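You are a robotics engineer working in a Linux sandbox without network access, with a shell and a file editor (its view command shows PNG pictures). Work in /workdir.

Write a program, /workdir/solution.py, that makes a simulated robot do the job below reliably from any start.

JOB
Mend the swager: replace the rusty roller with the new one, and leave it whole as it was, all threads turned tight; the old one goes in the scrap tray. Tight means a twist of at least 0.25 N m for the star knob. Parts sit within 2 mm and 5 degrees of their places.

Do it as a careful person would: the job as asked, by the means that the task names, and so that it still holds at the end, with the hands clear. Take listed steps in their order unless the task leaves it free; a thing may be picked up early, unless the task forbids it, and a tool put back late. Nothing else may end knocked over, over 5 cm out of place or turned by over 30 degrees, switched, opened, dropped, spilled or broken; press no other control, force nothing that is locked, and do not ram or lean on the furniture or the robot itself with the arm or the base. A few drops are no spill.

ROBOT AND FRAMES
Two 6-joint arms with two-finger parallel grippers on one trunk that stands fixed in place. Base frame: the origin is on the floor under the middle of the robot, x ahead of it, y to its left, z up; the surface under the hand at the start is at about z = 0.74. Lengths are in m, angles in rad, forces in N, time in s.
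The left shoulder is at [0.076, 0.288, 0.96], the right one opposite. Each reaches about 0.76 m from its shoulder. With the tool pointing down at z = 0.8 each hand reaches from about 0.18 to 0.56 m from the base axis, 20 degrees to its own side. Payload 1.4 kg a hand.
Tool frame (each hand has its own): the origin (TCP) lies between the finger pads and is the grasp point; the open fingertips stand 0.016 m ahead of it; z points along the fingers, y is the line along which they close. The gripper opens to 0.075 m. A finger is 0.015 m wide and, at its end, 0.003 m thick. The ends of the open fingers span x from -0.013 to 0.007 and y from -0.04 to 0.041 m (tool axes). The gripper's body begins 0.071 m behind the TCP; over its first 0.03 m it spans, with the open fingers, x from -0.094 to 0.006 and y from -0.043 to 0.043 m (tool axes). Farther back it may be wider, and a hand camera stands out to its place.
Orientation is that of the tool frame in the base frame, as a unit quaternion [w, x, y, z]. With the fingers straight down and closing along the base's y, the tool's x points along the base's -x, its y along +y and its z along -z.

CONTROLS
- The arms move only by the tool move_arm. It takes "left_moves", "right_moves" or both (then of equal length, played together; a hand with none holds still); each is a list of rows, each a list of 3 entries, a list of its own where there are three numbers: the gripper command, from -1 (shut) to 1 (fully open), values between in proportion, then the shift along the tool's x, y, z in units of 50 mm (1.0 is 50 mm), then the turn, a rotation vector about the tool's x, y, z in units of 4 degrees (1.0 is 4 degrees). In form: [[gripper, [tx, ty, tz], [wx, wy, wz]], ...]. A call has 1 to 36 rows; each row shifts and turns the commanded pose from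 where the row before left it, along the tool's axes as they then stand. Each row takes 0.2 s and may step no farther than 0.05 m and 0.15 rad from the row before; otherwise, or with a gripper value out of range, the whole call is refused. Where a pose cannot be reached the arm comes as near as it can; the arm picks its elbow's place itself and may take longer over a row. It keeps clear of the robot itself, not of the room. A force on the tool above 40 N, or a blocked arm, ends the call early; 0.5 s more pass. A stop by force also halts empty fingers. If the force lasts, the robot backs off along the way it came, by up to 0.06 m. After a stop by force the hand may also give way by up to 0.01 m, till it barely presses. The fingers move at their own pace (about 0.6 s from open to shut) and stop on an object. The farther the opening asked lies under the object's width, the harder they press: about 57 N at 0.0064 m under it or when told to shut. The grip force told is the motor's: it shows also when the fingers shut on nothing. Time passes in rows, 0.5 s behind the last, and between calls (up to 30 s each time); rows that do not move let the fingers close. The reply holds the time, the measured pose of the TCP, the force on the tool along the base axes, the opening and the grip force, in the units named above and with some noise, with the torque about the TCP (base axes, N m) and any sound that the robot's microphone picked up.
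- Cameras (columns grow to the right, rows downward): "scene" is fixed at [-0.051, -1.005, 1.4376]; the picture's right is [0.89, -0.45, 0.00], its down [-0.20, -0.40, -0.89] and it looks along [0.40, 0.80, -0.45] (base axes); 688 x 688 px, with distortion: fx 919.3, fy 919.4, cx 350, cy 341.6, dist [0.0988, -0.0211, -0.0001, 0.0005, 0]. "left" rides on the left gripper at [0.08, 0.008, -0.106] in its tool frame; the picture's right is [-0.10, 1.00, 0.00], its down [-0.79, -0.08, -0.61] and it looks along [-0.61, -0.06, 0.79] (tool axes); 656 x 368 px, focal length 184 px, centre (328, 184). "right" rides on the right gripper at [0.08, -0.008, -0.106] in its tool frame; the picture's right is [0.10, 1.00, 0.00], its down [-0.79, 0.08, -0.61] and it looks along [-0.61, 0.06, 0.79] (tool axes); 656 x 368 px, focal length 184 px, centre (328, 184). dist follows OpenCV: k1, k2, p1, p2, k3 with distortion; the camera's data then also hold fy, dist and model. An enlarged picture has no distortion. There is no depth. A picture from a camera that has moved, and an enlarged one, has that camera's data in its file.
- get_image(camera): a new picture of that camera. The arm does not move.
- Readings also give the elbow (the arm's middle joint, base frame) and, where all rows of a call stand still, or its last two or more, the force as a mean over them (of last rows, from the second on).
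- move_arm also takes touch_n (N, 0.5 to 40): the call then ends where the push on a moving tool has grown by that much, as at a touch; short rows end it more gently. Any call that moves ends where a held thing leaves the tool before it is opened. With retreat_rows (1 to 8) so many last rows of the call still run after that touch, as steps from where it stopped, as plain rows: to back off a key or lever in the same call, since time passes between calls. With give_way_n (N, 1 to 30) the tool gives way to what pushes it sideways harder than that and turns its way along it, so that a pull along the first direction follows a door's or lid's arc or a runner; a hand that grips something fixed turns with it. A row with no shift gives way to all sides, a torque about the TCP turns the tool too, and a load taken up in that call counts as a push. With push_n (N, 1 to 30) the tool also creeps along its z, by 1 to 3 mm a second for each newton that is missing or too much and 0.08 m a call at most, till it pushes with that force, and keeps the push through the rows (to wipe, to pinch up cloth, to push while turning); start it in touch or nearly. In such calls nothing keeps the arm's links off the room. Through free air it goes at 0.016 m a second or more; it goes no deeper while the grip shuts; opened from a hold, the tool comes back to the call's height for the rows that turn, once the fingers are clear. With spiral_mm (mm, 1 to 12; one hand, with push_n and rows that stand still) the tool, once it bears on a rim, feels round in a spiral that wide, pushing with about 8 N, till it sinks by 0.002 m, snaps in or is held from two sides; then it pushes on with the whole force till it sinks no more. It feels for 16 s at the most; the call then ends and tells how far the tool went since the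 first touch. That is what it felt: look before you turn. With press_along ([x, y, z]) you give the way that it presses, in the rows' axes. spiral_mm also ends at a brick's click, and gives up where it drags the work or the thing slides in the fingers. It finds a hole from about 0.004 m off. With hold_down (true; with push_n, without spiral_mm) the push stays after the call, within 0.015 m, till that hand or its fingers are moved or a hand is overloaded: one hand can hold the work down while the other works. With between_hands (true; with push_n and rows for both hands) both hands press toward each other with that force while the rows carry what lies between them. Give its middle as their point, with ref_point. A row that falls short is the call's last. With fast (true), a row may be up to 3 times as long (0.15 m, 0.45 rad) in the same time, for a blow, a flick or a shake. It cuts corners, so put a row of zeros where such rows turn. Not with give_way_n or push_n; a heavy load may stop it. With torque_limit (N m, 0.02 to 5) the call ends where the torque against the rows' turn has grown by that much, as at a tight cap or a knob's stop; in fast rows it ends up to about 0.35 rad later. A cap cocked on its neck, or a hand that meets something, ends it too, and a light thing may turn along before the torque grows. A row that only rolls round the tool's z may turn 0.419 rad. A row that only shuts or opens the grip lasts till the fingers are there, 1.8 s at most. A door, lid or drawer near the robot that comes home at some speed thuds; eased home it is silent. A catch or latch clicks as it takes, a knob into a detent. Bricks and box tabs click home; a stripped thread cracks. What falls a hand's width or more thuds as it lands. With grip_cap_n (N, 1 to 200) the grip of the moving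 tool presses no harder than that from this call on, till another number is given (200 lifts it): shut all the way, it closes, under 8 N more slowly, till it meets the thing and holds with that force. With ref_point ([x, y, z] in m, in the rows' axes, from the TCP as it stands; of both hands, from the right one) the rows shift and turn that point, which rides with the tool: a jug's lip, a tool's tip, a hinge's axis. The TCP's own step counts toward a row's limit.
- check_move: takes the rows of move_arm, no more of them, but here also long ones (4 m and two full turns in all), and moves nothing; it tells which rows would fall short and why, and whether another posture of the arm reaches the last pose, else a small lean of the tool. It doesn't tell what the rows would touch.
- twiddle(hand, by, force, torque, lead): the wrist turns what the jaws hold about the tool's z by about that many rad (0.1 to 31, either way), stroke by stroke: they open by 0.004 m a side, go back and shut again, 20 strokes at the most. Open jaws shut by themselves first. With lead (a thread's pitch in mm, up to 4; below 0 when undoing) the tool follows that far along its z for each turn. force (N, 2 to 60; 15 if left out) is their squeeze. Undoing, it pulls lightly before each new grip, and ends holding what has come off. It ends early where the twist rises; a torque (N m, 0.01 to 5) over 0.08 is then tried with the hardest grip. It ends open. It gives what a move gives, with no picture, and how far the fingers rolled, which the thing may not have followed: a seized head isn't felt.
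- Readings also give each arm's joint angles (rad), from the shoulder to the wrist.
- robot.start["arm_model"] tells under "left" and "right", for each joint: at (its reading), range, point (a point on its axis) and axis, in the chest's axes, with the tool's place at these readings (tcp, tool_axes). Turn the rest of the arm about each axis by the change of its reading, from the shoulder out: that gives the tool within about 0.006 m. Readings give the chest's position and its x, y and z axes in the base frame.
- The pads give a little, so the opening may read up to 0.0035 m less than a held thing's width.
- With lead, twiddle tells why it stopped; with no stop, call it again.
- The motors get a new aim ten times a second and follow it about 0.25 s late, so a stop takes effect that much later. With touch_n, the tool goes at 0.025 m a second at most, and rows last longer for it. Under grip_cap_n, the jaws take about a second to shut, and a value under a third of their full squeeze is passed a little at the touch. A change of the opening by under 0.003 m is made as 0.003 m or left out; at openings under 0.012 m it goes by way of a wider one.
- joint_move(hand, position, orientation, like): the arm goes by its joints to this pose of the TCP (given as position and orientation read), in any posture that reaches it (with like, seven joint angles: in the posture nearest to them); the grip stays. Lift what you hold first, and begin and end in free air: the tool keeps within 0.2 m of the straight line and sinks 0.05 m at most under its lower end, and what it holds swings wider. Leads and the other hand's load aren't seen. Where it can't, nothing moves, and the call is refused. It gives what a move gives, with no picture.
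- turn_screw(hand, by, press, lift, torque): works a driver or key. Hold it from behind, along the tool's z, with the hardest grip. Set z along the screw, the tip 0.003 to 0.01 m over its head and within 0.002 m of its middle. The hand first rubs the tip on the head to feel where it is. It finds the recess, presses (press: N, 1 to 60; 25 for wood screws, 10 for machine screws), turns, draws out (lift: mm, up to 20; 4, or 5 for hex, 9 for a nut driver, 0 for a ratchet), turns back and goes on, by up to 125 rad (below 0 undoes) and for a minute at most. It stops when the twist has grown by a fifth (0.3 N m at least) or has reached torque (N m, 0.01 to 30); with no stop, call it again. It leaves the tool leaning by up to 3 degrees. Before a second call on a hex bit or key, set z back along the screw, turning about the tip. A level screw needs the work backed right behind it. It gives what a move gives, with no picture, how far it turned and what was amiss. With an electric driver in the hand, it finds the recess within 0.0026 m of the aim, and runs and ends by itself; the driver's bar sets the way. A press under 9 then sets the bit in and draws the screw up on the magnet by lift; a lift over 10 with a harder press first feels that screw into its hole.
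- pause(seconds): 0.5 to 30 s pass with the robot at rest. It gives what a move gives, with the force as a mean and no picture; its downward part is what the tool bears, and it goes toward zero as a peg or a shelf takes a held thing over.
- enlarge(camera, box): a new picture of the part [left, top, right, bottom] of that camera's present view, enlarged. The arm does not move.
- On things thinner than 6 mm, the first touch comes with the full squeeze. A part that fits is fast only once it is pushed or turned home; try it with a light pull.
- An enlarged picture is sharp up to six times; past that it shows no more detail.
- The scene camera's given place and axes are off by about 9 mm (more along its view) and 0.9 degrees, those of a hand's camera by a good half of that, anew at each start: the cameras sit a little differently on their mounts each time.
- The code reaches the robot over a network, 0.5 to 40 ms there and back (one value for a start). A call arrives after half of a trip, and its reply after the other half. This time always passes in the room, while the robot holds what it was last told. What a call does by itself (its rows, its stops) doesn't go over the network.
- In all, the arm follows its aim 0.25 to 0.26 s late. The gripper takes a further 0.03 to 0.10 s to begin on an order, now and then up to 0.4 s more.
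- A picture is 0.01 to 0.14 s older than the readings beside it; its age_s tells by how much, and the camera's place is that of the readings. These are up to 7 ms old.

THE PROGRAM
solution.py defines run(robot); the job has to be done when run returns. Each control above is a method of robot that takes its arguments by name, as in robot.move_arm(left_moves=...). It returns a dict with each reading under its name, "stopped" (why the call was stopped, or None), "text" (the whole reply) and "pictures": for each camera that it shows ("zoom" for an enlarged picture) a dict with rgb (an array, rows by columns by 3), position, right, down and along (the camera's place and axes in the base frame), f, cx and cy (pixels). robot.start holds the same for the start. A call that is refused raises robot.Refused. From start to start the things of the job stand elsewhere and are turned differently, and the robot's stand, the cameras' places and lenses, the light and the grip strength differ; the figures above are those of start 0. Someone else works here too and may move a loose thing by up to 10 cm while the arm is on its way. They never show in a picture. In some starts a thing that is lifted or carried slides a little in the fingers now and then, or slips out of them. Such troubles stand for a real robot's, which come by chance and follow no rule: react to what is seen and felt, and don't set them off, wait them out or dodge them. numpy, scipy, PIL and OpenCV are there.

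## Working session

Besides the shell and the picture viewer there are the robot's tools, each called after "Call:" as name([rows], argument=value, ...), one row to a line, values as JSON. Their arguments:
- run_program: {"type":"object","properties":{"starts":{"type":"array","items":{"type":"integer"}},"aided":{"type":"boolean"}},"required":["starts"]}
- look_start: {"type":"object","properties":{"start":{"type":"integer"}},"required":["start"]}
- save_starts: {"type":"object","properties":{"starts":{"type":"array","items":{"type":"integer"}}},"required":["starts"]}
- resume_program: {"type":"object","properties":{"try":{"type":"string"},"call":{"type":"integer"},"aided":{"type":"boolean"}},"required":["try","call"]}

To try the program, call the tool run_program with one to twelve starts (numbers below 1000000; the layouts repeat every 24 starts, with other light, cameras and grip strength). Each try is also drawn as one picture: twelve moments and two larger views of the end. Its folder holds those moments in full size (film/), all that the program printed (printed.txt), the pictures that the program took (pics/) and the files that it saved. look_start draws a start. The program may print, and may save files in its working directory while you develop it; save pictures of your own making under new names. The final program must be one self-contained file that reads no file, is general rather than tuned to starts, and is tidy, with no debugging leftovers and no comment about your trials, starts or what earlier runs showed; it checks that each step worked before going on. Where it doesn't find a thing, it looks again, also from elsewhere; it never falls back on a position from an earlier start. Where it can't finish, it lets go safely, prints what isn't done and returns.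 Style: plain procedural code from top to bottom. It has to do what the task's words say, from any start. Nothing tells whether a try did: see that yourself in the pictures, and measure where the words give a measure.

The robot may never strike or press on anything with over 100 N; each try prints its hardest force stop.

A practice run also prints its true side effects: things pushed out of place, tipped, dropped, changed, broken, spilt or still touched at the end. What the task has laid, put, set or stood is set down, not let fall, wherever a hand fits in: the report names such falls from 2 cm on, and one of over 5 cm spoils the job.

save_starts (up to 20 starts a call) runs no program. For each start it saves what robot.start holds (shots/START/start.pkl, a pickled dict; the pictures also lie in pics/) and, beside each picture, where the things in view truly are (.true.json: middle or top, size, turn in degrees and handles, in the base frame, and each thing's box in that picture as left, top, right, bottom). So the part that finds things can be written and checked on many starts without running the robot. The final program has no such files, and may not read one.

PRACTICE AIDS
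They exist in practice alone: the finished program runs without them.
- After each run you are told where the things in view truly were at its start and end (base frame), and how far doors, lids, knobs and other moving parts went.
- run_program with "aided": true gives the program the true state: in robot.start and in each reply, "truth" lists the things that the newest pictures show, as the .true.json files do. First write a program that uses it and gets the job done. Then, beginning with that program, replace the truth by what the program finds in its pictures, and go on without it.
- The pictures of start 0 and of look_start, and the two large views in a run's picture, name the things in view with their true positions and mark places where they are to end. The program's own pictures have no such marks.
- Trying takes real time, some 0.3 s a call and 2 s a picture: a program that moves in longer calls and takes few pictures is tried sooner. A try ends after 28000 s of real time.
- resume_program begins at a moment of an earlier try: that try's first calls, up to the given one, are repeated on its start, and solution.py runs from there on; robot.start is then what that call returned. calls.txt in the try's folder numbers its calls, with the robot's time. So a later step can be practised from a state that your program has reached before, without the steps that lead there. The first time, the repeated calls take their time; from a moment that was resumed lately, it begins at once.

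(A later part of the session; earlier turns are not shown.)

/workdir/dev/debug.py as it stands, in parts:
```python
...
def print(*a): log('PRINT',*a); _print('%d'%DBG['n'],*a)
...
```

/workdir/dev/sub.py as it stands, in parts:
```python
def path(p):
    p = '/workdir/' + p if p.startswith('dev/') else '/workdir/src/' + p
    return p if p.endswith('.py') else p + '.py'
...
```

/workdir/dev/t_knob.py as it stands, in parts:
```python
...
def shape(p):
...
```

Call:
run_program(starts=[200,201,202,203,204,205,206,207,208,209,210,211], aided=false)

```text
start 200: the program ran to its end; ended at 938 s after 606 calls; force stops 0; side effects: none; picture: runs/041_start200/film.png
truly, at the start (base frame, m): new roller middle [0.541, -0.062, 0.752], turned 46.0 degrees; black roller middle [0.43, -0.178, 0.792], turned -90.0 degrees; beading disc middle [0.43, -0.1, 0.801], turned -90.0 degrees; ring spacer middle [0.43, -0.1, 0.83], turned -90.0 degrees; bronze collar middle [0.43, -0.022, 0.82], turned -90.0 degrees; bronze collar middle [0.43, -0.178, 0.82], turned -90.0 degrees; bridge bar middle [0.43, -0.1, 0.843], turned -90.0 degrees; star knob middle [0.43, -0.1, 0.862], turned -90.0 degrees; rusty roller middle [0.43, -0.022, 0.792], turned -90.0 degrees; scrap tray top [0.419, -0.374, 0.744], turned -124.0 degrees; scrap tray middle [0.419, -0.374, 0.752], turned -124.0 degrees
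truly, at the end (base frame, m): new roller middle [0.43, -0.022, 0.792], turned 68.0 degrees; black roller middle [0.43, -0.178, 0.792], turned -90.0 degrees; beading disc middle [0.43, -0.1, 0.801], turned -90.0 degrees; ring spacer middle [0.43, -0.1, 0.83], turned -136.0 degrees; bronze collar middle [0.43, -0.022, 0.82], turned -90.0 degrees; bronze collar middle [0.43, -0.178, 0.82], turned -90.0 degrees; bridge bar middle [0.43, -0.1, 0.843], turned -90.0 degrees; star knob middle [0.43, -0.1, 0.862], turned 24.0 degrees; rusty roller middle [0.424, -0.375, 0.756], turned -139.0 degrees; scrap tray top [0.419, -0.374, 0.744], turned -124.0 degrees; scrap tray middle [0.419, -0.374, 0.752], turned -124.0 degrees; purple tea tin middle [0.29, 0.75, 0.773], turned -90.0 degrees; orange tea tin middle [0.375, 0.75, 0.773], turned -90.0 degrees
The bar slipped out of the fingers.
The swager is mended.

start 201: the program ran to its end; ended at 827 s after 526 calls; force stops 0; side effects: none; picture: runs/041_start201/film.png
truly, at the start (base frame, m): new roller middle [0.518, 0.06, 0.752], turned 59.0 degrees; black roller middle [0.43, -0.078, 0.792], turned -90.0 degrees; beading disc middle [0.43, 0.0, 0.801], turned -90.0 degrees; ring spacer middle [0.43, 0.0, 0.83], turned -90.0 degrees; bronze collar middle [0.43, 0.078, 0.82], turned -90.0 degrees; bronze collar middle [0.43, -0.078, 0.82], turned -90.0 degrees; bridge bar middle [0.43, 0.0, 0.843], turned -90.0 degrees; star knob middle [0.43, 0.0, 0.862], turned -90.0 degrees; rusty roller middle [0.43, 0.078, 0.792], turned -90.0 degrees; scrap tray top [0.459, -0.26, 0.744], turned -106.0 degrees; scrap tray middle [0.459, -0.26, 0.752], turned -106.0 degrees
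truly, at the end (base frame, m): new roller middle [0.43, 0.078, 0.792], turned 9.0 degrees; black roller middle [0.43, -0.078, 0.792], turned -90.0 degrees; beading disc middle [0.43, 0.0, 0.801], turned -65.0 degrees; ring spacer middle [0.43, 0.0, 0.83], turned -90.0 degrees; bronze collar middle [0.43, 0.078, 0.82], turned -91.0 degrees; bronze collar middle [0.43, -0.078, 0.82], turned -90.0 degrees; bridge bar middle [0.43, -0.001, 0.843], turned -90.0 degrees; star knob middle [0.43, 0.0, 0.862], turned 142.0 degrees; rusty roller middle [0.468, -0.26, 0.756], turned -106.0 degrees; scrap tray top [0.459, -0.26, 0.744], turned -106.0 degrees; scrap tray middle [0.459, -0.26, 0.752], turned -106.0 degrees
The disc slipped out of the fingers.
The swager is mended.

start 202: the program ran to its end; ended at 930 s after 601 calls; force stops 0; side effects: none; picture: runs/041_start202/film.png
truly, at the start (base frame, m): new roller middle [0.33, 0.251, 0.752], turned 144.0 degrees; black roller middle [0.43, -0.078, 0.792], turned -90.0 degrees; beading disc middle [0.43, 0.0, 0.801], turned -90.0 degrees; ring spacer middle [0.43, 0.0, 0.83], turned -90.0 degrees; bronze collar middle [0.43, 0.078, 0.82], turned -90.0 degrees; bronze collar middle [0.43, -0.078, 0.82], turned -90.0 degrees; bridge bar middle [0.43, 0.0, 0.843], turned -90.0 degrees; star knob middle [0.43, 0.0, 0.862], turned -90.0 degrees; rusty roller middle [0.43, 0.078, 0.792], turned -90.0 degrees; scrap tray top [0.384, -0.303, 0.744], turned -108.0 degrees; scrap tray middle [0.384, -0.303, 0.752], turned -108.0 degrees
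truly, at the end (base frame, m): new roller middle [0.43, 0.078, 0.792], turned 128.0 degrees; black roller middle [0.43, -0.078, 0.792], turned -90.0 degrees; beading disc middle [0.43, 0.0, 0.801], turned -90.0 degrees; ring spacer middle [0.43, 0.0, 0.83], turned -90.0 degrees; bronze collar middle [0.43, 0.078, 0.82], turned -91.0 degrees; bronze collar middle [0.43, -0.078, 0.82], turned -90.0 degrees; bridge bar middle [0.43, 0.001, 0.843], turned -90.0 degrees; star knob middle [0.43, 0.0, 0.862], turned -95.0 degrees; rusty roller middle [0.391, -0.303, 0.756], turned -106.0 degrees; scrap tray top [0.384, -0.303, 0.744], turned -108.0 degrees; scrap tray middle [0.384, -0.303, 0.752], turned -108.0 degrees
The knob slipped out of the fingers.
The knob slipped out of the fingers.
The swager is mended.

start 203: the program ran to its end; ended at 863 s after 546 calls; force stops 0; side effects: none; picture: runs/041_start203/film.png
truly, at the start (base frame, m): new roller middle [0.552, -0.046, 0.752], turned 59.0 degrees; black roller middle [0.43, -0.078, 0.792], turned -90.0 degrees; beading disc middle [0.43, 0.0, 0.801], turned -90.0 degrees; ring spacer middle [0.43, 0.0, 0.83], turned -90.0 degrees; bronze collar middle [0.43, 0.078, 0.82], turned -90.0 degrees; bronze collar middle [0.43, -0.078, 0.82], turned -90.0 degrees; bridge bar middle [0.43, 0.0, 0.843], turned -90.0 degrees; star knob middle [0.43, 0.0, 0.862], turned -90.0 degrees; rusty roller middle [0.43, 0.078, 0.792], turned -90.0 degrees; scrap tray top [0.468, -0.307, 0.744], turned -108.0 degrees; scrap tray middle [0.468, -0.307, 0.752], turned -108.0 degrees
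truly, at the end (base frame, m): new roller middle [0.43, 0.078, 0.792], turned 78.0 degrees; black roller middle [0.43, -0.078, 0.792], turned -90.0 degrees; beading disc middle [0.43, 0.0, 0.801], turned -90.0 degrees; ring spacer middle [0.43, 0.0, 0.83], turned -90.0 degrees; bronze collar middle [0.43, 0.078, 0.82], turned -91.0 degrees; bronze collar middle [0.43, -0.078, 0.82], turned -90.0 degrees; bridge bar middle [0.429, 0.0, 0.843], turned -90.0 degrees; star knob middle [0.43, 0.0, 0.862], turned -97.0 degrees; rusty roller middle [0.474, -0.311, 0.756], turned -107.0 degrees; scrap tray top [0.468, -0.307, 0.744], turned -108.0 degrees; scrap tray middle [0.468, -0.307, 0.752], turned -108.0 degrees
The swager is mended.

start 204: the program ran to its end; ended at 816 s after 549 calls; force stops 0; side effects: none; picture: runs/041_start204/film.png
truly, at the start (base frame, m): new roller middle [0.595, 0.082, 0.752], turned 153.0 degrees; black roller middle [0.48, 0.022, 0.792], turned -90.0 degrees; beading disc middle [0.48, 0.1, 0.801], turned -90.0 degrees; ring spacer middle [0.48, 0.1, 0.83], turned -90.0 degrees; bronze collar middle [0.48, 0.178, 0.82], turned -90.0 degrees; bronze collar middle [0.48, 0.022, 0.82], turned -90.0 degrees; bridge bar middle [0.48, 0.1, 0.843], turned -90.0 degrees; star knob middle [0.48, 0.1, 0.862], turned -90.0 degrees; rusty roller middle [0.48, 0.178, 0.792], turned -90.0 degrees; scrap tray top [0.404, -0.16, 0.744], turned -81.0 degrees; scrap tray middle [0.404, -0.16, 0.752], turned -81.0 degrees
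truly, at the end (base frame, m): new roller middle [0.48, 0.178, 0.792], turned -152.0 degrees; black roller middle [0.48, 0.022, 0.792], turned -90.0 degrees; beading disc middle [0.48, 0.1, 0.801], turned -180.0 degrees; ring spacer middle [0.48, 0.1, 0.83], turned -90.0 degrees; bronze collar middle [0.48, 0.178, 0.82], turned -90.0 degrees; bronze collar middle [0.48, 0.022, 0.82], turned -90.0 degrees; bridge bar middle [0.48, 0.1, 0.843], turned -90.0 degrees; star knob middle [0.48, 0.1, 0.862], turned 26.0 degrees; rusty roller middle [0.408, -0.163, 0.756], turned -126.0 degrees; scrap tray top [0.403, -0.16, 0.744], turned -81.0 degrees; scrap tray middle [0.403, -0.16, 0.752], turned -81.0 degrees
The knob slipped out of the fingers.
The swager is mended.

start 205: the program ran to its end; ended at 835 s after 531 calls; force stops 0; side effects: none; picture: runs/041_start205/film.png
truly, at the start (base frame, m): new roller middle [0.358, 0.288, 0.752], turned 37.0 degrees; black roller middle [0.43, -0.128, 0.792], turned -90.0 degrees; beading disc middle [0.43, -0.05, 0.801], turned -90.0 degrees; ring spacer middle [0.43, -0.05, 0.83], turned -90.0 degrees; bronze collar middle [0.43, 0.028, 0.82], turned -90.0 degrees; bronze collar middle [0.43, -0.128, 0.82], turned -90.0 degrees; bridge bar middle [0.43, -0.05, 0.843], turned -90.0 degrees; star knob middle [0.43, -0.05, 0.862], turned -90.0 degrees; rusty roller middle [0.43, 0.028, 0.792], turned -90.0 degrees; scrap tray top [0.313, -0.242, 0.744], turned -121.0 degrees; scrap tray middle [0.313, -0.242, 0.752], turned -121.0 degrees
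truly, at the end (base frame, m): new roller middle [0.43, 0.028, 0.792], turned 12.0 degrees; black roller middle [0.43, -0.128, 0.792], turned -90.0 degrees; beading disc middle [0.43, -0.05, 0.801], turned -90.0 degrees; ring spacer middle [0.43, -0.05, 0.83], turned -90.0 degrees; bronze collar middle [0.43, 0.028, 0.82], turned -90.0 degrees; bronze collar middle [0.43, -0.128, 0.82], turned -90.0 degrees; bridge bar middle [0.43, -0.051, 0.843], turned -90.0 degrees; star knob middle [0.43, -0.05, 0.862], turned 24.0 degrees; rusty roller middle [0.312, -0.248, 0.756], turned -136.0 degrees; scrap tray top [0.313, -0.242, 0.744], turned -121.0 degrees; scrap tray middle [0.313, -0.242, 0.752], turned -121.0 degrees
The swager is mended.

start 206: the program ran to its end; ended at 855 s after 551 calls; force stops 0; side effects: none; picture: runs/041_start206/film.png
truly, at the start (base frame, m): new roller middle [0.327, 0.105, 0.752], turned 123.0 degrees; black roller middle [0.43, -0.178, 0.792], turned -90.0 degrees; beading disc middle [0.43, -0.1, 0.801], turned -90.0 degrees; ring spacer middle [0.43, -0.1, 0.83], turned -90.0 degrees; bronze collar middle [0.43, -0.022, 0.82], turned -90.0 degrees; bronze collar middle [0.43, -0.178, 0.82], turned -90.0 degrees; bridge bar middle [0.43, -0.1, 0.843], turned -90.0 degrees; star knob middle [0.43, -0.1, 0.862], turned -90.0 degrees; rusty roller middle [0.43, -0.022, 0.792], turned -90.0 degrees; scrap tray top [0.503, -0.379, 0.744], turned -78.0 degrees; scrap tray middle [0.503, -0.379, 0.752], turned -78.0 degrees
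truly, at the end (base frame, m): new roller middle [0.43, -0.022, 0.792], turned 127.0 degrees; black roller middle [0.43, -0.178, 0.792], turned -90.0 degrees; beading disc middle [0.43, -0.1, 0.801], turned -74.0 degrees; ring spacer middle [0.43, -0.1, 0.83], turned -90.0 degrees; bronze collar middle [0.43, -0.022, 0.82], turned -89.0 degrees; bronze collar middle [0.43, -0.178, 0.82], turned -90.0 degrees; bridge bar middle [0.43, -0.101, 0.843], turned -90.0 degrees; star knob middle [0.43, -0.1, 0.862], turned -94.0 degrees; rusty roller middle [0.505, -0.377, 0.756], turned -138.0 degrees; scrap tray top [0.503, -0.379, 0.744], turned -78.0 degrees; scrap tray middle [0.503, -0.379, 0.752], turned -78.0 degrees; purple tea tin middle [0.29, 0.75, 0.773], turned -90.0 degrees
The swager is mended.

start 207: the program ran to its end; ended at 887 s after 593 calls; force stops 0; side effects: none; picture: runs/041_start207/film.png
truly, at the start (base frame, m): new roller middle [0.508, 0.257, 0.752], turned -100.0 degrees; black roller middle [0.48, -0.028, 0.792], turned -90.0 degrees; beading disc middle [0.48, 0.05, 0.801], turned -90.0 degrees; ring spacer middle [0.48, 0.05, 0.83], turned -90.0 degrees; bronze collar middle [0.48, 0.128, 0.82], turned -90.0 degrees; bronze collar middle [0.48, -0.028, 0.82], turned -90.0 degrees; bridge bar middle [0.48, 0.05, 0.843], turned -90.0 degrees; star knob middle [0.48, 0.05, 0.862], turned -90.0 degrees; rusty roller middle [0.48, 0.128, 0.792], turned -90.0 degrees; scrap tray top [0.352, -0.142, 0.744], turned -60.0 degrees; scrap tray middle [0.352, -0.142, 0.752], turned -60.0 degrees; leaflet middle [0.748, -0.077, 0.873], turned -77.0 degrees
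truly, at the end (base frame, m): 
The collar slipped out of the fingers.
The swager is mended.

start 208: the program ran to its end; ended at 839 s after 548 calls; force stops 0; side effects: none; picture: runs/041_start208/film.png
truly, at the start (base frame, m): new roller middle [0.605, 0.223, 0.752], turned 51.0 degrees; black roller middle [0.48, 0.022, 0.792], turned -90.0 degrees; beading disc middle [0.48, 0.1, 0.801], turned -90.0 degrees; ring spacer middle [0.48, 0.1, 0.83], turned -90.0 degrees; bronze collar middle [0.48, 0.178, 0.82], turned -90.0 degrees; bronze collar middle [0.48, 0.022, 0.82], turned -90.0 degrees; bridge bar middle [0.48, 0.1, 0.843], turned -90.0 degrees; star knob middle [0.48, 0.1, 0.862], turned -90.0 degrees; rusty roller middle [0.48, 0.178, 0.792], turned -90.0 degrees; scrap tray top [0.372, -0.201, 0.744], turned -78.0 degrees; scrap tray middle [0.372, -0.201, 0.752], turned -78.0 degrees
truly, at the end (base frame, m): new roller middle [0.48, 0.178, 0.792], turned 51.0 degrees; black roller middle [0.48, 0.022, 0.792], turned -90.0 degrees; beading disc middle [0.48, 0.1, 0.801], turned -91.0 degrees; ring spacer middle [0.48, 0.1, 0.83], turned -91.0 degrees; bronze collar middle [0.48, 0.178, 0.82], turned -90.0 degrees; bronze collar middle [0.48, 0.022, 0.82], turned -90.0 degrees; bridge bar middle [0.48, 0.099, 0.843], turned -90.0 degrees; star knob middle [0.48, 0.1, 0.862], turned -96.0 degrees; rusty roller middle [0.375, -0.201, 0.756], turned -138.0 degrees; scrap tray top [0.372, -0.201, 0.744], turned -78.0 degrees; scrap tray middle [0.372, -0.201, 0.752], turned -78.0 degrees
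The swager is mended.

start 209: the program ran to its end; ended at 856 s after 545 calls; force stops 0; side effects: none; picture: runs/041_start209/film.png
truly, at the start (base frame, m): new roller middle [0.51, 0.162, 0.752], turned 77.0 degrees; black roller middle [0.48, -0.128, 0.792], turned -90.0 degrees; beading disc middle [0.48, -0.05, 0.801], turned -90.0 degrees; ring spacer middle [0.48, -0.05, 0.83], turned -90.0 degrees; bronze collar middle [0.48, 0.028, 0.82], turned -90.0 degrees; bronze collar middle [0.48, -0.128, 0.82], turned -90.0 degrees; bridge bar middle [0.48, -0.05, 0.843], turned -90.0 degrees; star knob middle [0.48, -0.05, 0.862], turned -90.0 degrees; rusty roller middle [0.48, 0.028, 0.792], turned -90.0 degrees; scrap tray top [0.372, -0.254, 0.744], turned -53.0 degrees; scrap tray middle [0.372, -0.254, 0.752], turned -53.0 degrees
truly, at the end (base frame, m): new roller middle [0.48, 0.028, 0.792], turned 67.0 degrees; black roller middle [0.48, -0.128, 0.792], turned -90.0 degrees; beading disc middle [0.48, -0.05, 0.801], turned -91.0 degrees; ring spacer middle [0.48, -0.05, 0.83], turned -90.0 degrees; bronze collar middle [0.48, 0.028, 0.82], turned -90.0 degrees; bronze collar middle [0.48, -0.128, 0.82], turned -90.0 degrees; bridge bar middle [0.48, -0.05, 0.843], turned -90.0 degrees; star knob middle [0.48, -0.05, 0.862], turned 135.0 degrees; rusty roller middle [0.377, -0.253, 0.756], turned -67.0 degrees; scrap tray top [0.372, -0.254, 0.744], turned -53.0 degrees; scrap tray middle [0.372, -0.254, 0.752], turned -53.0 degrees
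The swager is mended.

start 210: the program ran to its end; ended at 900 s after 586 calls; force stops 0; side effects: none; picture: runs/041_start210/film.png
truly, at the start (base frame, m): new roller middle [0.448, 0.172, 0.752], turned 76.0 degrees; black roller middle [0.43, -0.178, 0.792], turned -90.0 degrees; beading disc middle [0.43, -0.1, 0.801], turned -90.0 degrees; ring spacer middle [0.43, -0.1, 0.83], turned -90.0 degrees; bronze collar middle [0.43, -0.022, 0.82], turned -90.0 degrees; bronze collar middle [0.43, -0.178, 0.82], turned -90.0 degrees; bridge bar middle [0.43, -0.1, 0.843], turned -90.0 degrees; star knob middle [0.43, -0.1, 0.862], turned -90.0 degrees; rusty roller middle [0.43, -0.022, 0.792], turned -90.0 degrees; scrap tray top [0.342, -0.317, 0.744], turned -54.0 degrees; scrap tray middle [0.342, -0.317, 0.752], turned -54.0 degrees; leaflet middle [0.642, -0.022, 0.873], turned -96.0 degrees
truly, at the end (base frame, m): new roller middle [0.43, -0.022, 0.792], turned 49.0 degrees; black roller middle [0.43, -0.178, 0.792], turned -90.0 degrees; beading disc middle [0.43, -0.1, 0.801], turned -180.0 degrees; ring spacer middle [0.43, -0.1, 0.83], turned -90.0 degrees; bronze collar middle [0.43, -0.022, 0.82], turned -90.0 degrees; bronze collar middle [0.43, -0.178, 0.82], turned -90.0 degrees; bridge bar middle [0.43, -0.1, 0.843], turned -90.0 degrees; star knob middle [0.43, -0.1, 0.862], turned -156.0 degrees; rusty roller middle [0.343, -0.319, 0.756], turned -145.0 degrees; scrap tray top [0.342, -0.317, 0.744], turned -54.0 degrees; scrap tray middle [0.342, -0.317, 0.752], turned -54.0 degrees; purple tea tin middle [0.29, 0.75, 0.773], turned -90.0 degrees
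A step failed: the swager is not to be made out.
The swager is mended.

start 211: the program ran to its end; ended at 859 s after 560 calls; force stops 0; side effects: none; picture: runs/041_start211/film.png
truly, at the start (base frame, m): new roller middle [0.284, 0.216, 0.752], turned 89.0 degrees; black roller middle [0.43, 0.022, 0.792], turned -90.0 degrees; beading disc middle [0.43, 0.1, 0.801], turned -90.0 degrees; ring spacer middle [0.43, 0.1, 0.83], turned -90.0 degrees; bronze collar middle [0.43, 0.178, 0.82], turned -90.0 degrees; bronze collar middle [0.43, 0.022, 0.82], turned -90.0 degrees; bridge bar middle [0.43, 0.1, 0.843], turned -90.0 degrees; star knob middle [0.43, 0.1, 0.862], turned -90.0 degrees; rusty roller middle [0.43, 0.178, 0.792], turned -90.0 degrees; scrap tray top [0.48, -0.135, 0.744], turned -63.0 degrees; scrap tray middle [0.48, -0.135, 0.752], turned -63.0 degrees; leaflet middle [0.684, 0.234, 0.873], turned -80.0 degrees
truly, at the end (base frame, m): new roller middle [0.43, 0.178, 0.792], turned 128.0 degrees; black roller middle [0.43, 0.022, 0.792], turned -90.0 degrees; beading disc middle [0.43, 0.1, 0.801], turned -90.0 degrees; ring spacer middle [0.43, 0.1, 0.83], turned -90.0 degrees; bronze collar middle [0.43, 0.178, 0.82], turned -90.0 degrees; bronze collar middle [0.43, 0.022, 0.82], turned -90.0 degrees; bridge bar middle [0.43, 0.101, 0.843], turned -90.0 degrees; star knob middle [0.43, 0.1, 0.862], turned 25.0 degrees; rusty roller middle [0.483, -0.137, 0.756], turned -108.0 degrees; scrap tray top [0.48, -0.135, 0.744], turned -63.0 degrees; scrap tray middle [0.48, -0.135, 0.752], turned -63.0 degrees
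The swager is mended.
```

View /workdir/runs/041_start207/film.png

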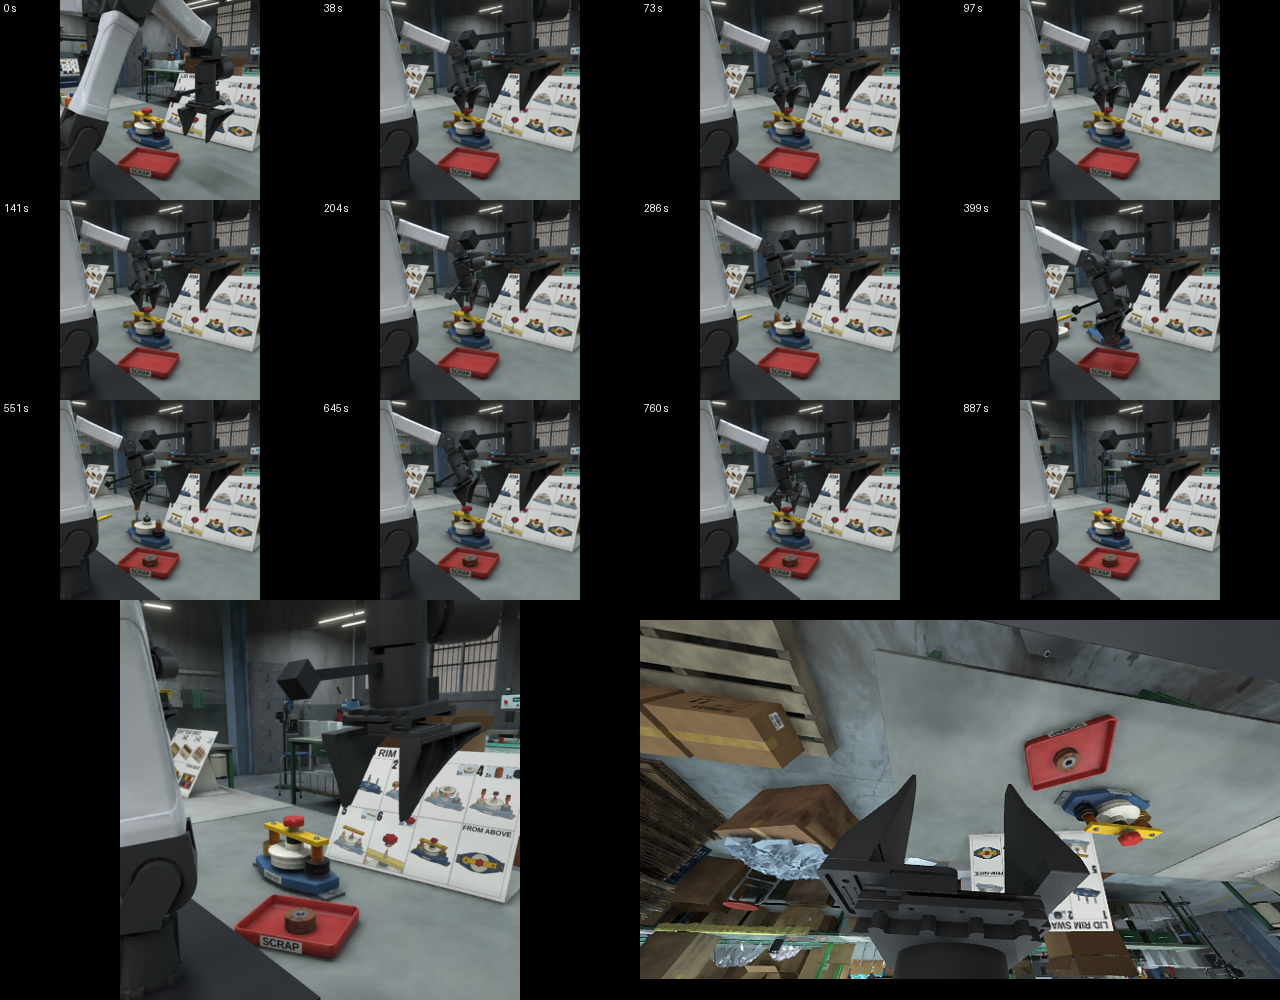

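```bash
cd /workdir && python - <<'EOF'
for r in ('041_start206','041_start207','041_start210','041_start204'):
    c=[l.split() for l in open('runs/%s/calls.txt'%r) if l[0].isdigit()]
    t=0;out=[]
    for x in c:
        out.append('%s:%.1f%s'%(x[0],float(x[1])-t,'' if x[-1]=='move_arm' else x[-1][0])); t=float(x[1])
    print(r,' '.join(out[-24:]))
EOF
cat > solution.py <<'EOF'
import numpy as np
from scipy.spatial.transform import Rotation as R

def knob(reply):
    return [(e["yaw"], e["centre"][2]) for e in reply.get("truth", []) if e["name"] == "star knob"]

def run(robot):
    s = robot.start
    side = min(("left", "right"), key=lambda k: s[k + "_width"])
    print(side, "width", s[side + "_width"], "torque at the program's last step", s[side + "_ft_torque"])
    def show(tag, r):
        w, *v = r[side + "_orientation"]
        m = R.from_quat([*v, w]).as_matrix()
        print(tag, r[side + "_ft_torque"][2], "%.1f" % np.degrees(np.arctan2(m[1, 1], m[0, 1])),
              knob(robot.get_image(camera=side)))
        return m
    m = show("end", s)
    for step in [0.03] * 16:
        row = [-1, [0, 0, 0], (m.T @ [0, 0, step] / np.radians(4)).tolist()]
        m = show("%+.2f" % step, robot.move_arm(**{side + "_moves": [row, [-1, [0, 0, 0], [0, 0, 0]]]}))
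    robot.move_arm(**{side + "_moves": [[1, [0, 0, 0], [0, 0, 0]]] * 3})
    robot.get_image(camera="scene")
EOF
cp solution.py dev/probe_knob2.py
```

```text
041_start206 528:1.0 529:4.0 530:1.4 531:7.2 532:1.0 533:1.3 534:4.0 535:1.5 536:5.3 537:1.4 538:1.3 539:1.4 540:1.4 541:1.3 542:1.3 543:1.0 544:0.9 545:1.6 546:0.0e 547:0.2e 548:3.9 549:0.0g 550:0.1e 551:0.5e
041_start207 570:3.9 571:1.5 572:7.4 573:1.0 574:0.9 575:4.0 576:1.4 577:5.5 578:1.4 579:1.3 580:1.4 581:1.3 582:1.4 583:1.3 584:1.4 585:0.9 586:1.0 587:1.5 588:0.1e 589:0.1e 590:4.5 591:0.0g 592:0.1e 593:0.8e
041_start210 563:4.0 564:1.4 565:7.8 566:1.0 567:0.9 568:3.9 569:1.5 570:5.4 571:1.3 572:1.4 573:1.3 574:1.3 575:1.4 576:1.3 577:1.3 578:1.0 579:0.9 580:1.5 581:0.1e 582:0.1e 583:3.6 584:0.1g 585:0.0e 586:0.8e
041_start204 526:0.9 527:4.0 528:1.5 529:7.1 530:1.0 531:0.9 532:3.9 533:1.5 534:2.6 535:1.3 536:1.4 537:1.3 538:1.3 539:1.3 540:1.3 541:1.0 542:0.9 543:1.5 544:0.0e 545:0.2e 546:3.8 547:0.0g 548:0.1e 549:0.8e
```

Call:
resume_program(try="041_start207", call=584, aided=true)

```text
start 207: the program ran to its end; ended at 895 s after 35 calls; force stops 0; side effects: none; picture: runs/042_start207/film.png
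truly, at the start (base frame, m): new roller middle [0.508, 0.257, 0.752], turned -100.0 degrees; black roller middle [0.48, -0.028, 0.792], turned -90.0 degrees; beading disc middle [0.48, 0.05, 0.801], turned -90.0 degrees; ring spacer middle [0.48, 0.05, 0.83], turned -90.0 degrees; bronze collar middle [0.48, 0.128, 0.82], turned -90.0 degrees; bronze collar middle [0.48, -0.028, 0.82], turned -90.0 degrees; bridge bar middle [0.48, 0.05, 0.843], turned -90.0 degrees; star knob middle [0.48, 0.05, 0.862], turned -90.0 degrees; rusty roller middle [0.48, 0.128, 0.792], turned -90.0 degrees; scrap tray top [0.352, -0.142, 0.744], turned -60.0 degrees; scrap tray middle [0.352, -0.142, 0.752], turned -60.0 degrees; leaflet middle [0.748, -0.077, 0.873], turned -77.0 degrees
truly, at the end (base frame, m): 
left width 0.041 torque at the program's last step [0.14, -0.14, 0.6]
end 0.6 25.1 []
+0.03 0.3 25.1 []
+0.03 0.03 25.2 []
+0.03 -0.07 25.5 []
+0.03 -0.31 25.6 []
+0.03 -0.43 26.7 []
+0.03 -0.55 28.8 []
+0.03 -0.23 30.8 []
+0.03 -0.29 32.6 []
+0.03 -0.16 35.4 []
+0.03 -0.08 37.4 []
+0.03 0.01 39.6 []
+0.03 -0.04 41.5 []
+0.03 -0.03 43.3 []
+0.03 0.01 45.0 []
+0.03 -0.06 46.4 []
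+0.03 -0.04 48.1 []
```

Call:
resume_program(try="041_start206", call=542, aided=true)

```text
start 206: the program ran to its end; ended at 864 s after 35 calls; force stops 0; side effects: none; picture: runs/043_start206/film.png
truly, at the start (base frame, m): new roller middle [0.327, 0.105, 0.752], turned 123.0 degrees; black roller middle [0.43, -0.178, 0.792], turned -90.0 degrees; beading disc middle [0.43, -0.1, 0.801], turned -90.0 degrees; ring spacer middle [0.43, -0.1, 0.83], turned -90.0 degrees; bronze collar middle [0.43, -0.022, 0.82], turned -90.0 degrees; bronze collar middle [0.43, -0.178, 0.82], turned -90.0 degrees; bridge bar middle [0.43, -0.1, 0.843], turned -90.0 degrees; star knob middle [0.43, -0.1, 0.862], turned -90.0 degrees; rusty roller middle [0.43, -0.022, 0.792], turned -90.0 degrees; scrap tray top [0.503, -0.379, 0.744], turned -78.0 degrees; scrap tray middle [0.503, -0.379, 0.752], turned -78.0 degrees
truly, at the end (base frame, m): new roller middle [0.43, -0.022, 0.792], turned 127.0 degrees; black roller middle [0.43, -0.178, 0.792], turned -90.0 degrees; beading disc middle [0.43, -0.1, 0.801], turned -74.0 degrees; ring spacer middle [0.43, -0.1, 0.83], turned -90.0 degrees; bronze collar middle [0.43, -0.022, 0.82], turned -89.0 degrees; bronze collar middle [0.43, -0.178, 0.82], turned -90.0 degrees; bridge bar middle [0.43, -0.101, 0.843], turned -90.0 degrees; star knob middle [0.43, -0.1, 0.862], turned -71.0 degrees; rusty roller middle [0.505, -0.377, 0.756], turned -138.0 degrees; scrap tray top [0.503, -0.379, 0.744], turned -78.0 degrees; leaflet middle [0.717, -0.109, 0.873], turned -89.0 degrees; scrap tray middle [0.503, -0.379, 0.752], turned -78.0 degrees; purple tea tin middle [0.29, 0.75, 0.773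], turned -90.0 degrees; orange tea tin middle [0.375, 0.75, 0.773], turned -90.0 degrees
right width 0.0408 torque at the program's last step [0.26, 0.03, 0.53]
end 0.53 87.2 [(-94.0, 0.862)]
+0.03 0.23 87.2 [(-94.0, 0.862)]
+0.03 -0.05 87.4 [(-94.0, 0.862)]
+0.03 -0.14 87.6 [(-94.0, 0.862)]
+0.03 -0.3 87.8 [(-94.0, 0.862)]
+0.03 -0.32 88.7 [(-93.0, 0.862)]
+0.03 -0.36 90.8 [(-91.0, 0.862)]
+0.03 -0.26 93.0 [(-89.0, 0.862)]
+0.03 -0.18 95.1 [(-86.0, 0.862)]
+0.03 -0.09 97.7 [(-84.0, 0.862)]
+0.03 -0.06 99.3 [(-82.0, 0.862)]
+0.03 -0.06 101.4 [(-80.0, 0.862)]
+0.03 -0.04 103.4 [(-78.0, 0.862)]
+0.03 -0.03 104.7 [(-77.0, 0.862)]
+0.03 -0.01 106.5 [(-75.0, 0.862)]
+0.03 -0.02 108.4 [(-73.0, 0.862)]
+0.03 0.02 109.8 [(-72.0, 0.862)]
```

```bash
cd /workdir && cp dev/final_b.py solution.py && md5sum solution.py runs/041_start200/solution.py && python - <<'EOF'
import glob,cv2,numpy as np,sys
sys.path.insert(0,'/workdir')
import solution as S
f=sorted(glob.glob('runs/041_start207/pics/*.png'))
g=max(i for i,p in enumerate(f) if not p.endswith('zoom.png'))
z=[p for p in f[:g] if p.endswith('zoom.png')]
print(z[-2:], sorted(glob.glob('runs/041_start207/film/*')))
a=cv2.imread(sorted(glob.glob('runs/041_start207/film/*'))[0]); b=cv2.imread(sorted(glob.glob('runs/041_start207/film/*'))[-1])
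print(a.shape)
k=a.shape[0]/400
crop=lambda im: cv2.resize(im[int(205*k):int(305*k),int(122*k):int(232*k)],(660,600),interpolation=cv2.INTER_CUBIC)
top=np.hstack([crop(a),crop(b)])
bot=np.hstack([cv2.resize(cv2.imread(p),(660,370)) for p in z[-2:]])
cv2.imwrite('/tmp/e207.png',np.vstack([top,bot]))
EOF
```

```text
5977021c862f7340a228a7e47b393740  solution.py
5977021c862f7340a228a7e47b393740  runs/041_start200/solution.py
['runs/041_start207/pics/642_zoom.png', 'runs/041_start207/pics/643_zoom.png'] ['runs/041_start207/film/00_0s.png', 'runs/041_start207/film/01_38s.png', 'runs/041_start207/film/02_73s.png', 'runs/041_start207/film/03_97s.png', 'runs/041_start207/film/04_141s.png', 'runs/041_start207/film/05_204s.png', 'runs/041_start207/film/06_286s.png', 'runs/041_start207/film/07_399s.png', 'runs/041_start207/film/08_551s.png', 'runs/041_start207/film/09_645s.png', 'runs/041_start207/film/10_760s.png', 'runs/041_start207/film/11_887s.png']
(400, 640, 3)
```

View /tmp/e207.png

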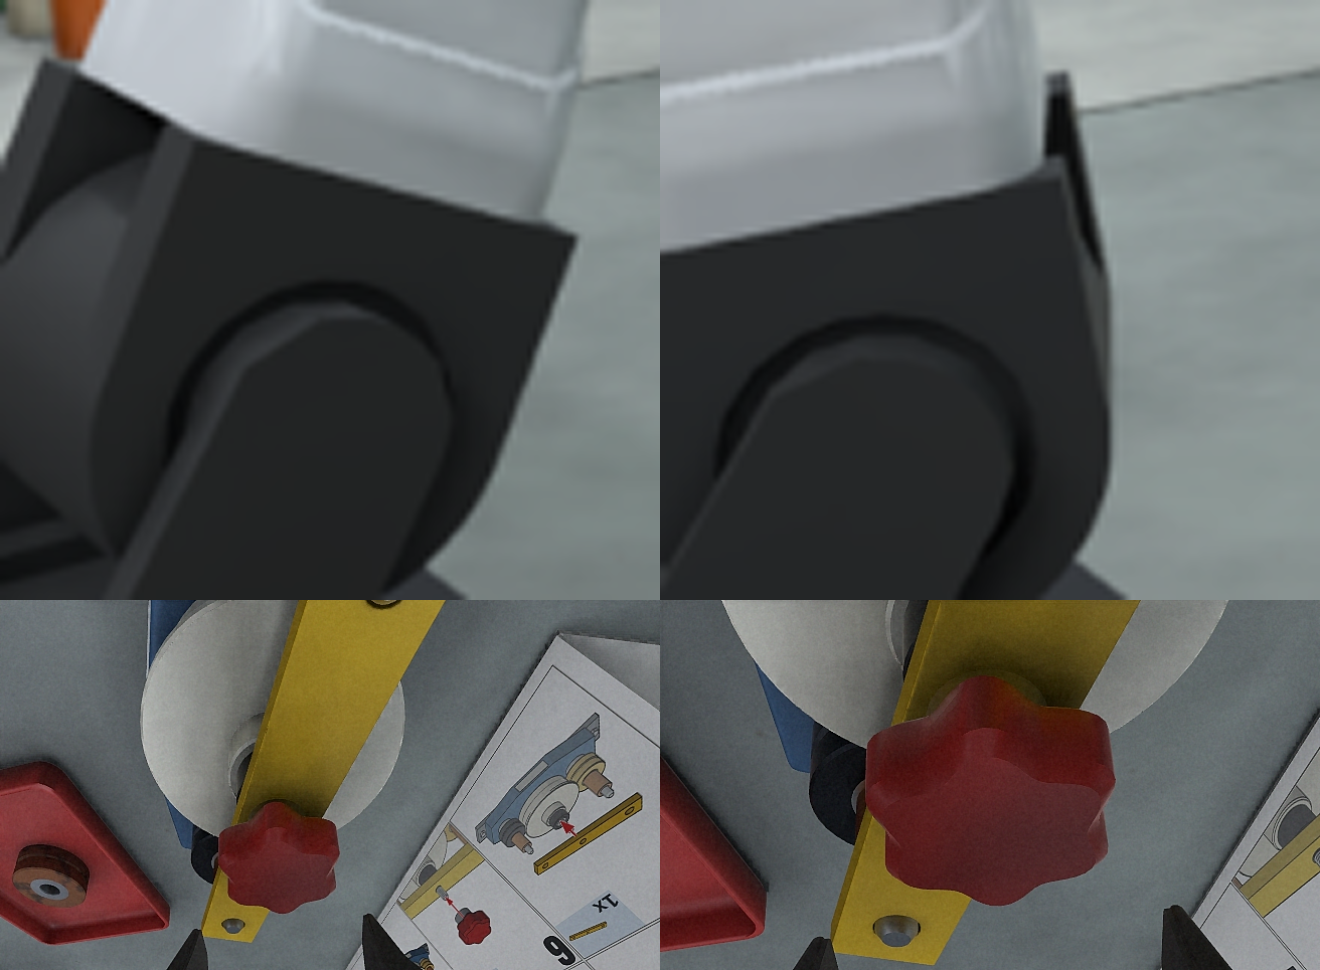

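```bash
cd /workdir && python - <<'EOF'
import glob,cv2,numpy as np
fs=sorted(glob.glob('runs/041_start207/film/*'))
crop=lambda im: cv2.resize(im[205:305,242:352],(660,600),interpolation=cv2.INTER_CUBIC)
cv2.imwrite('/tmp/e207.png',np.hstack([crop(cv2.imread(fs[0])),crop(cv2.imread(fs[-1]))]))
EOF
cmp solution.py dev/final_b.py && echo final in place
```

```text
final in place
```

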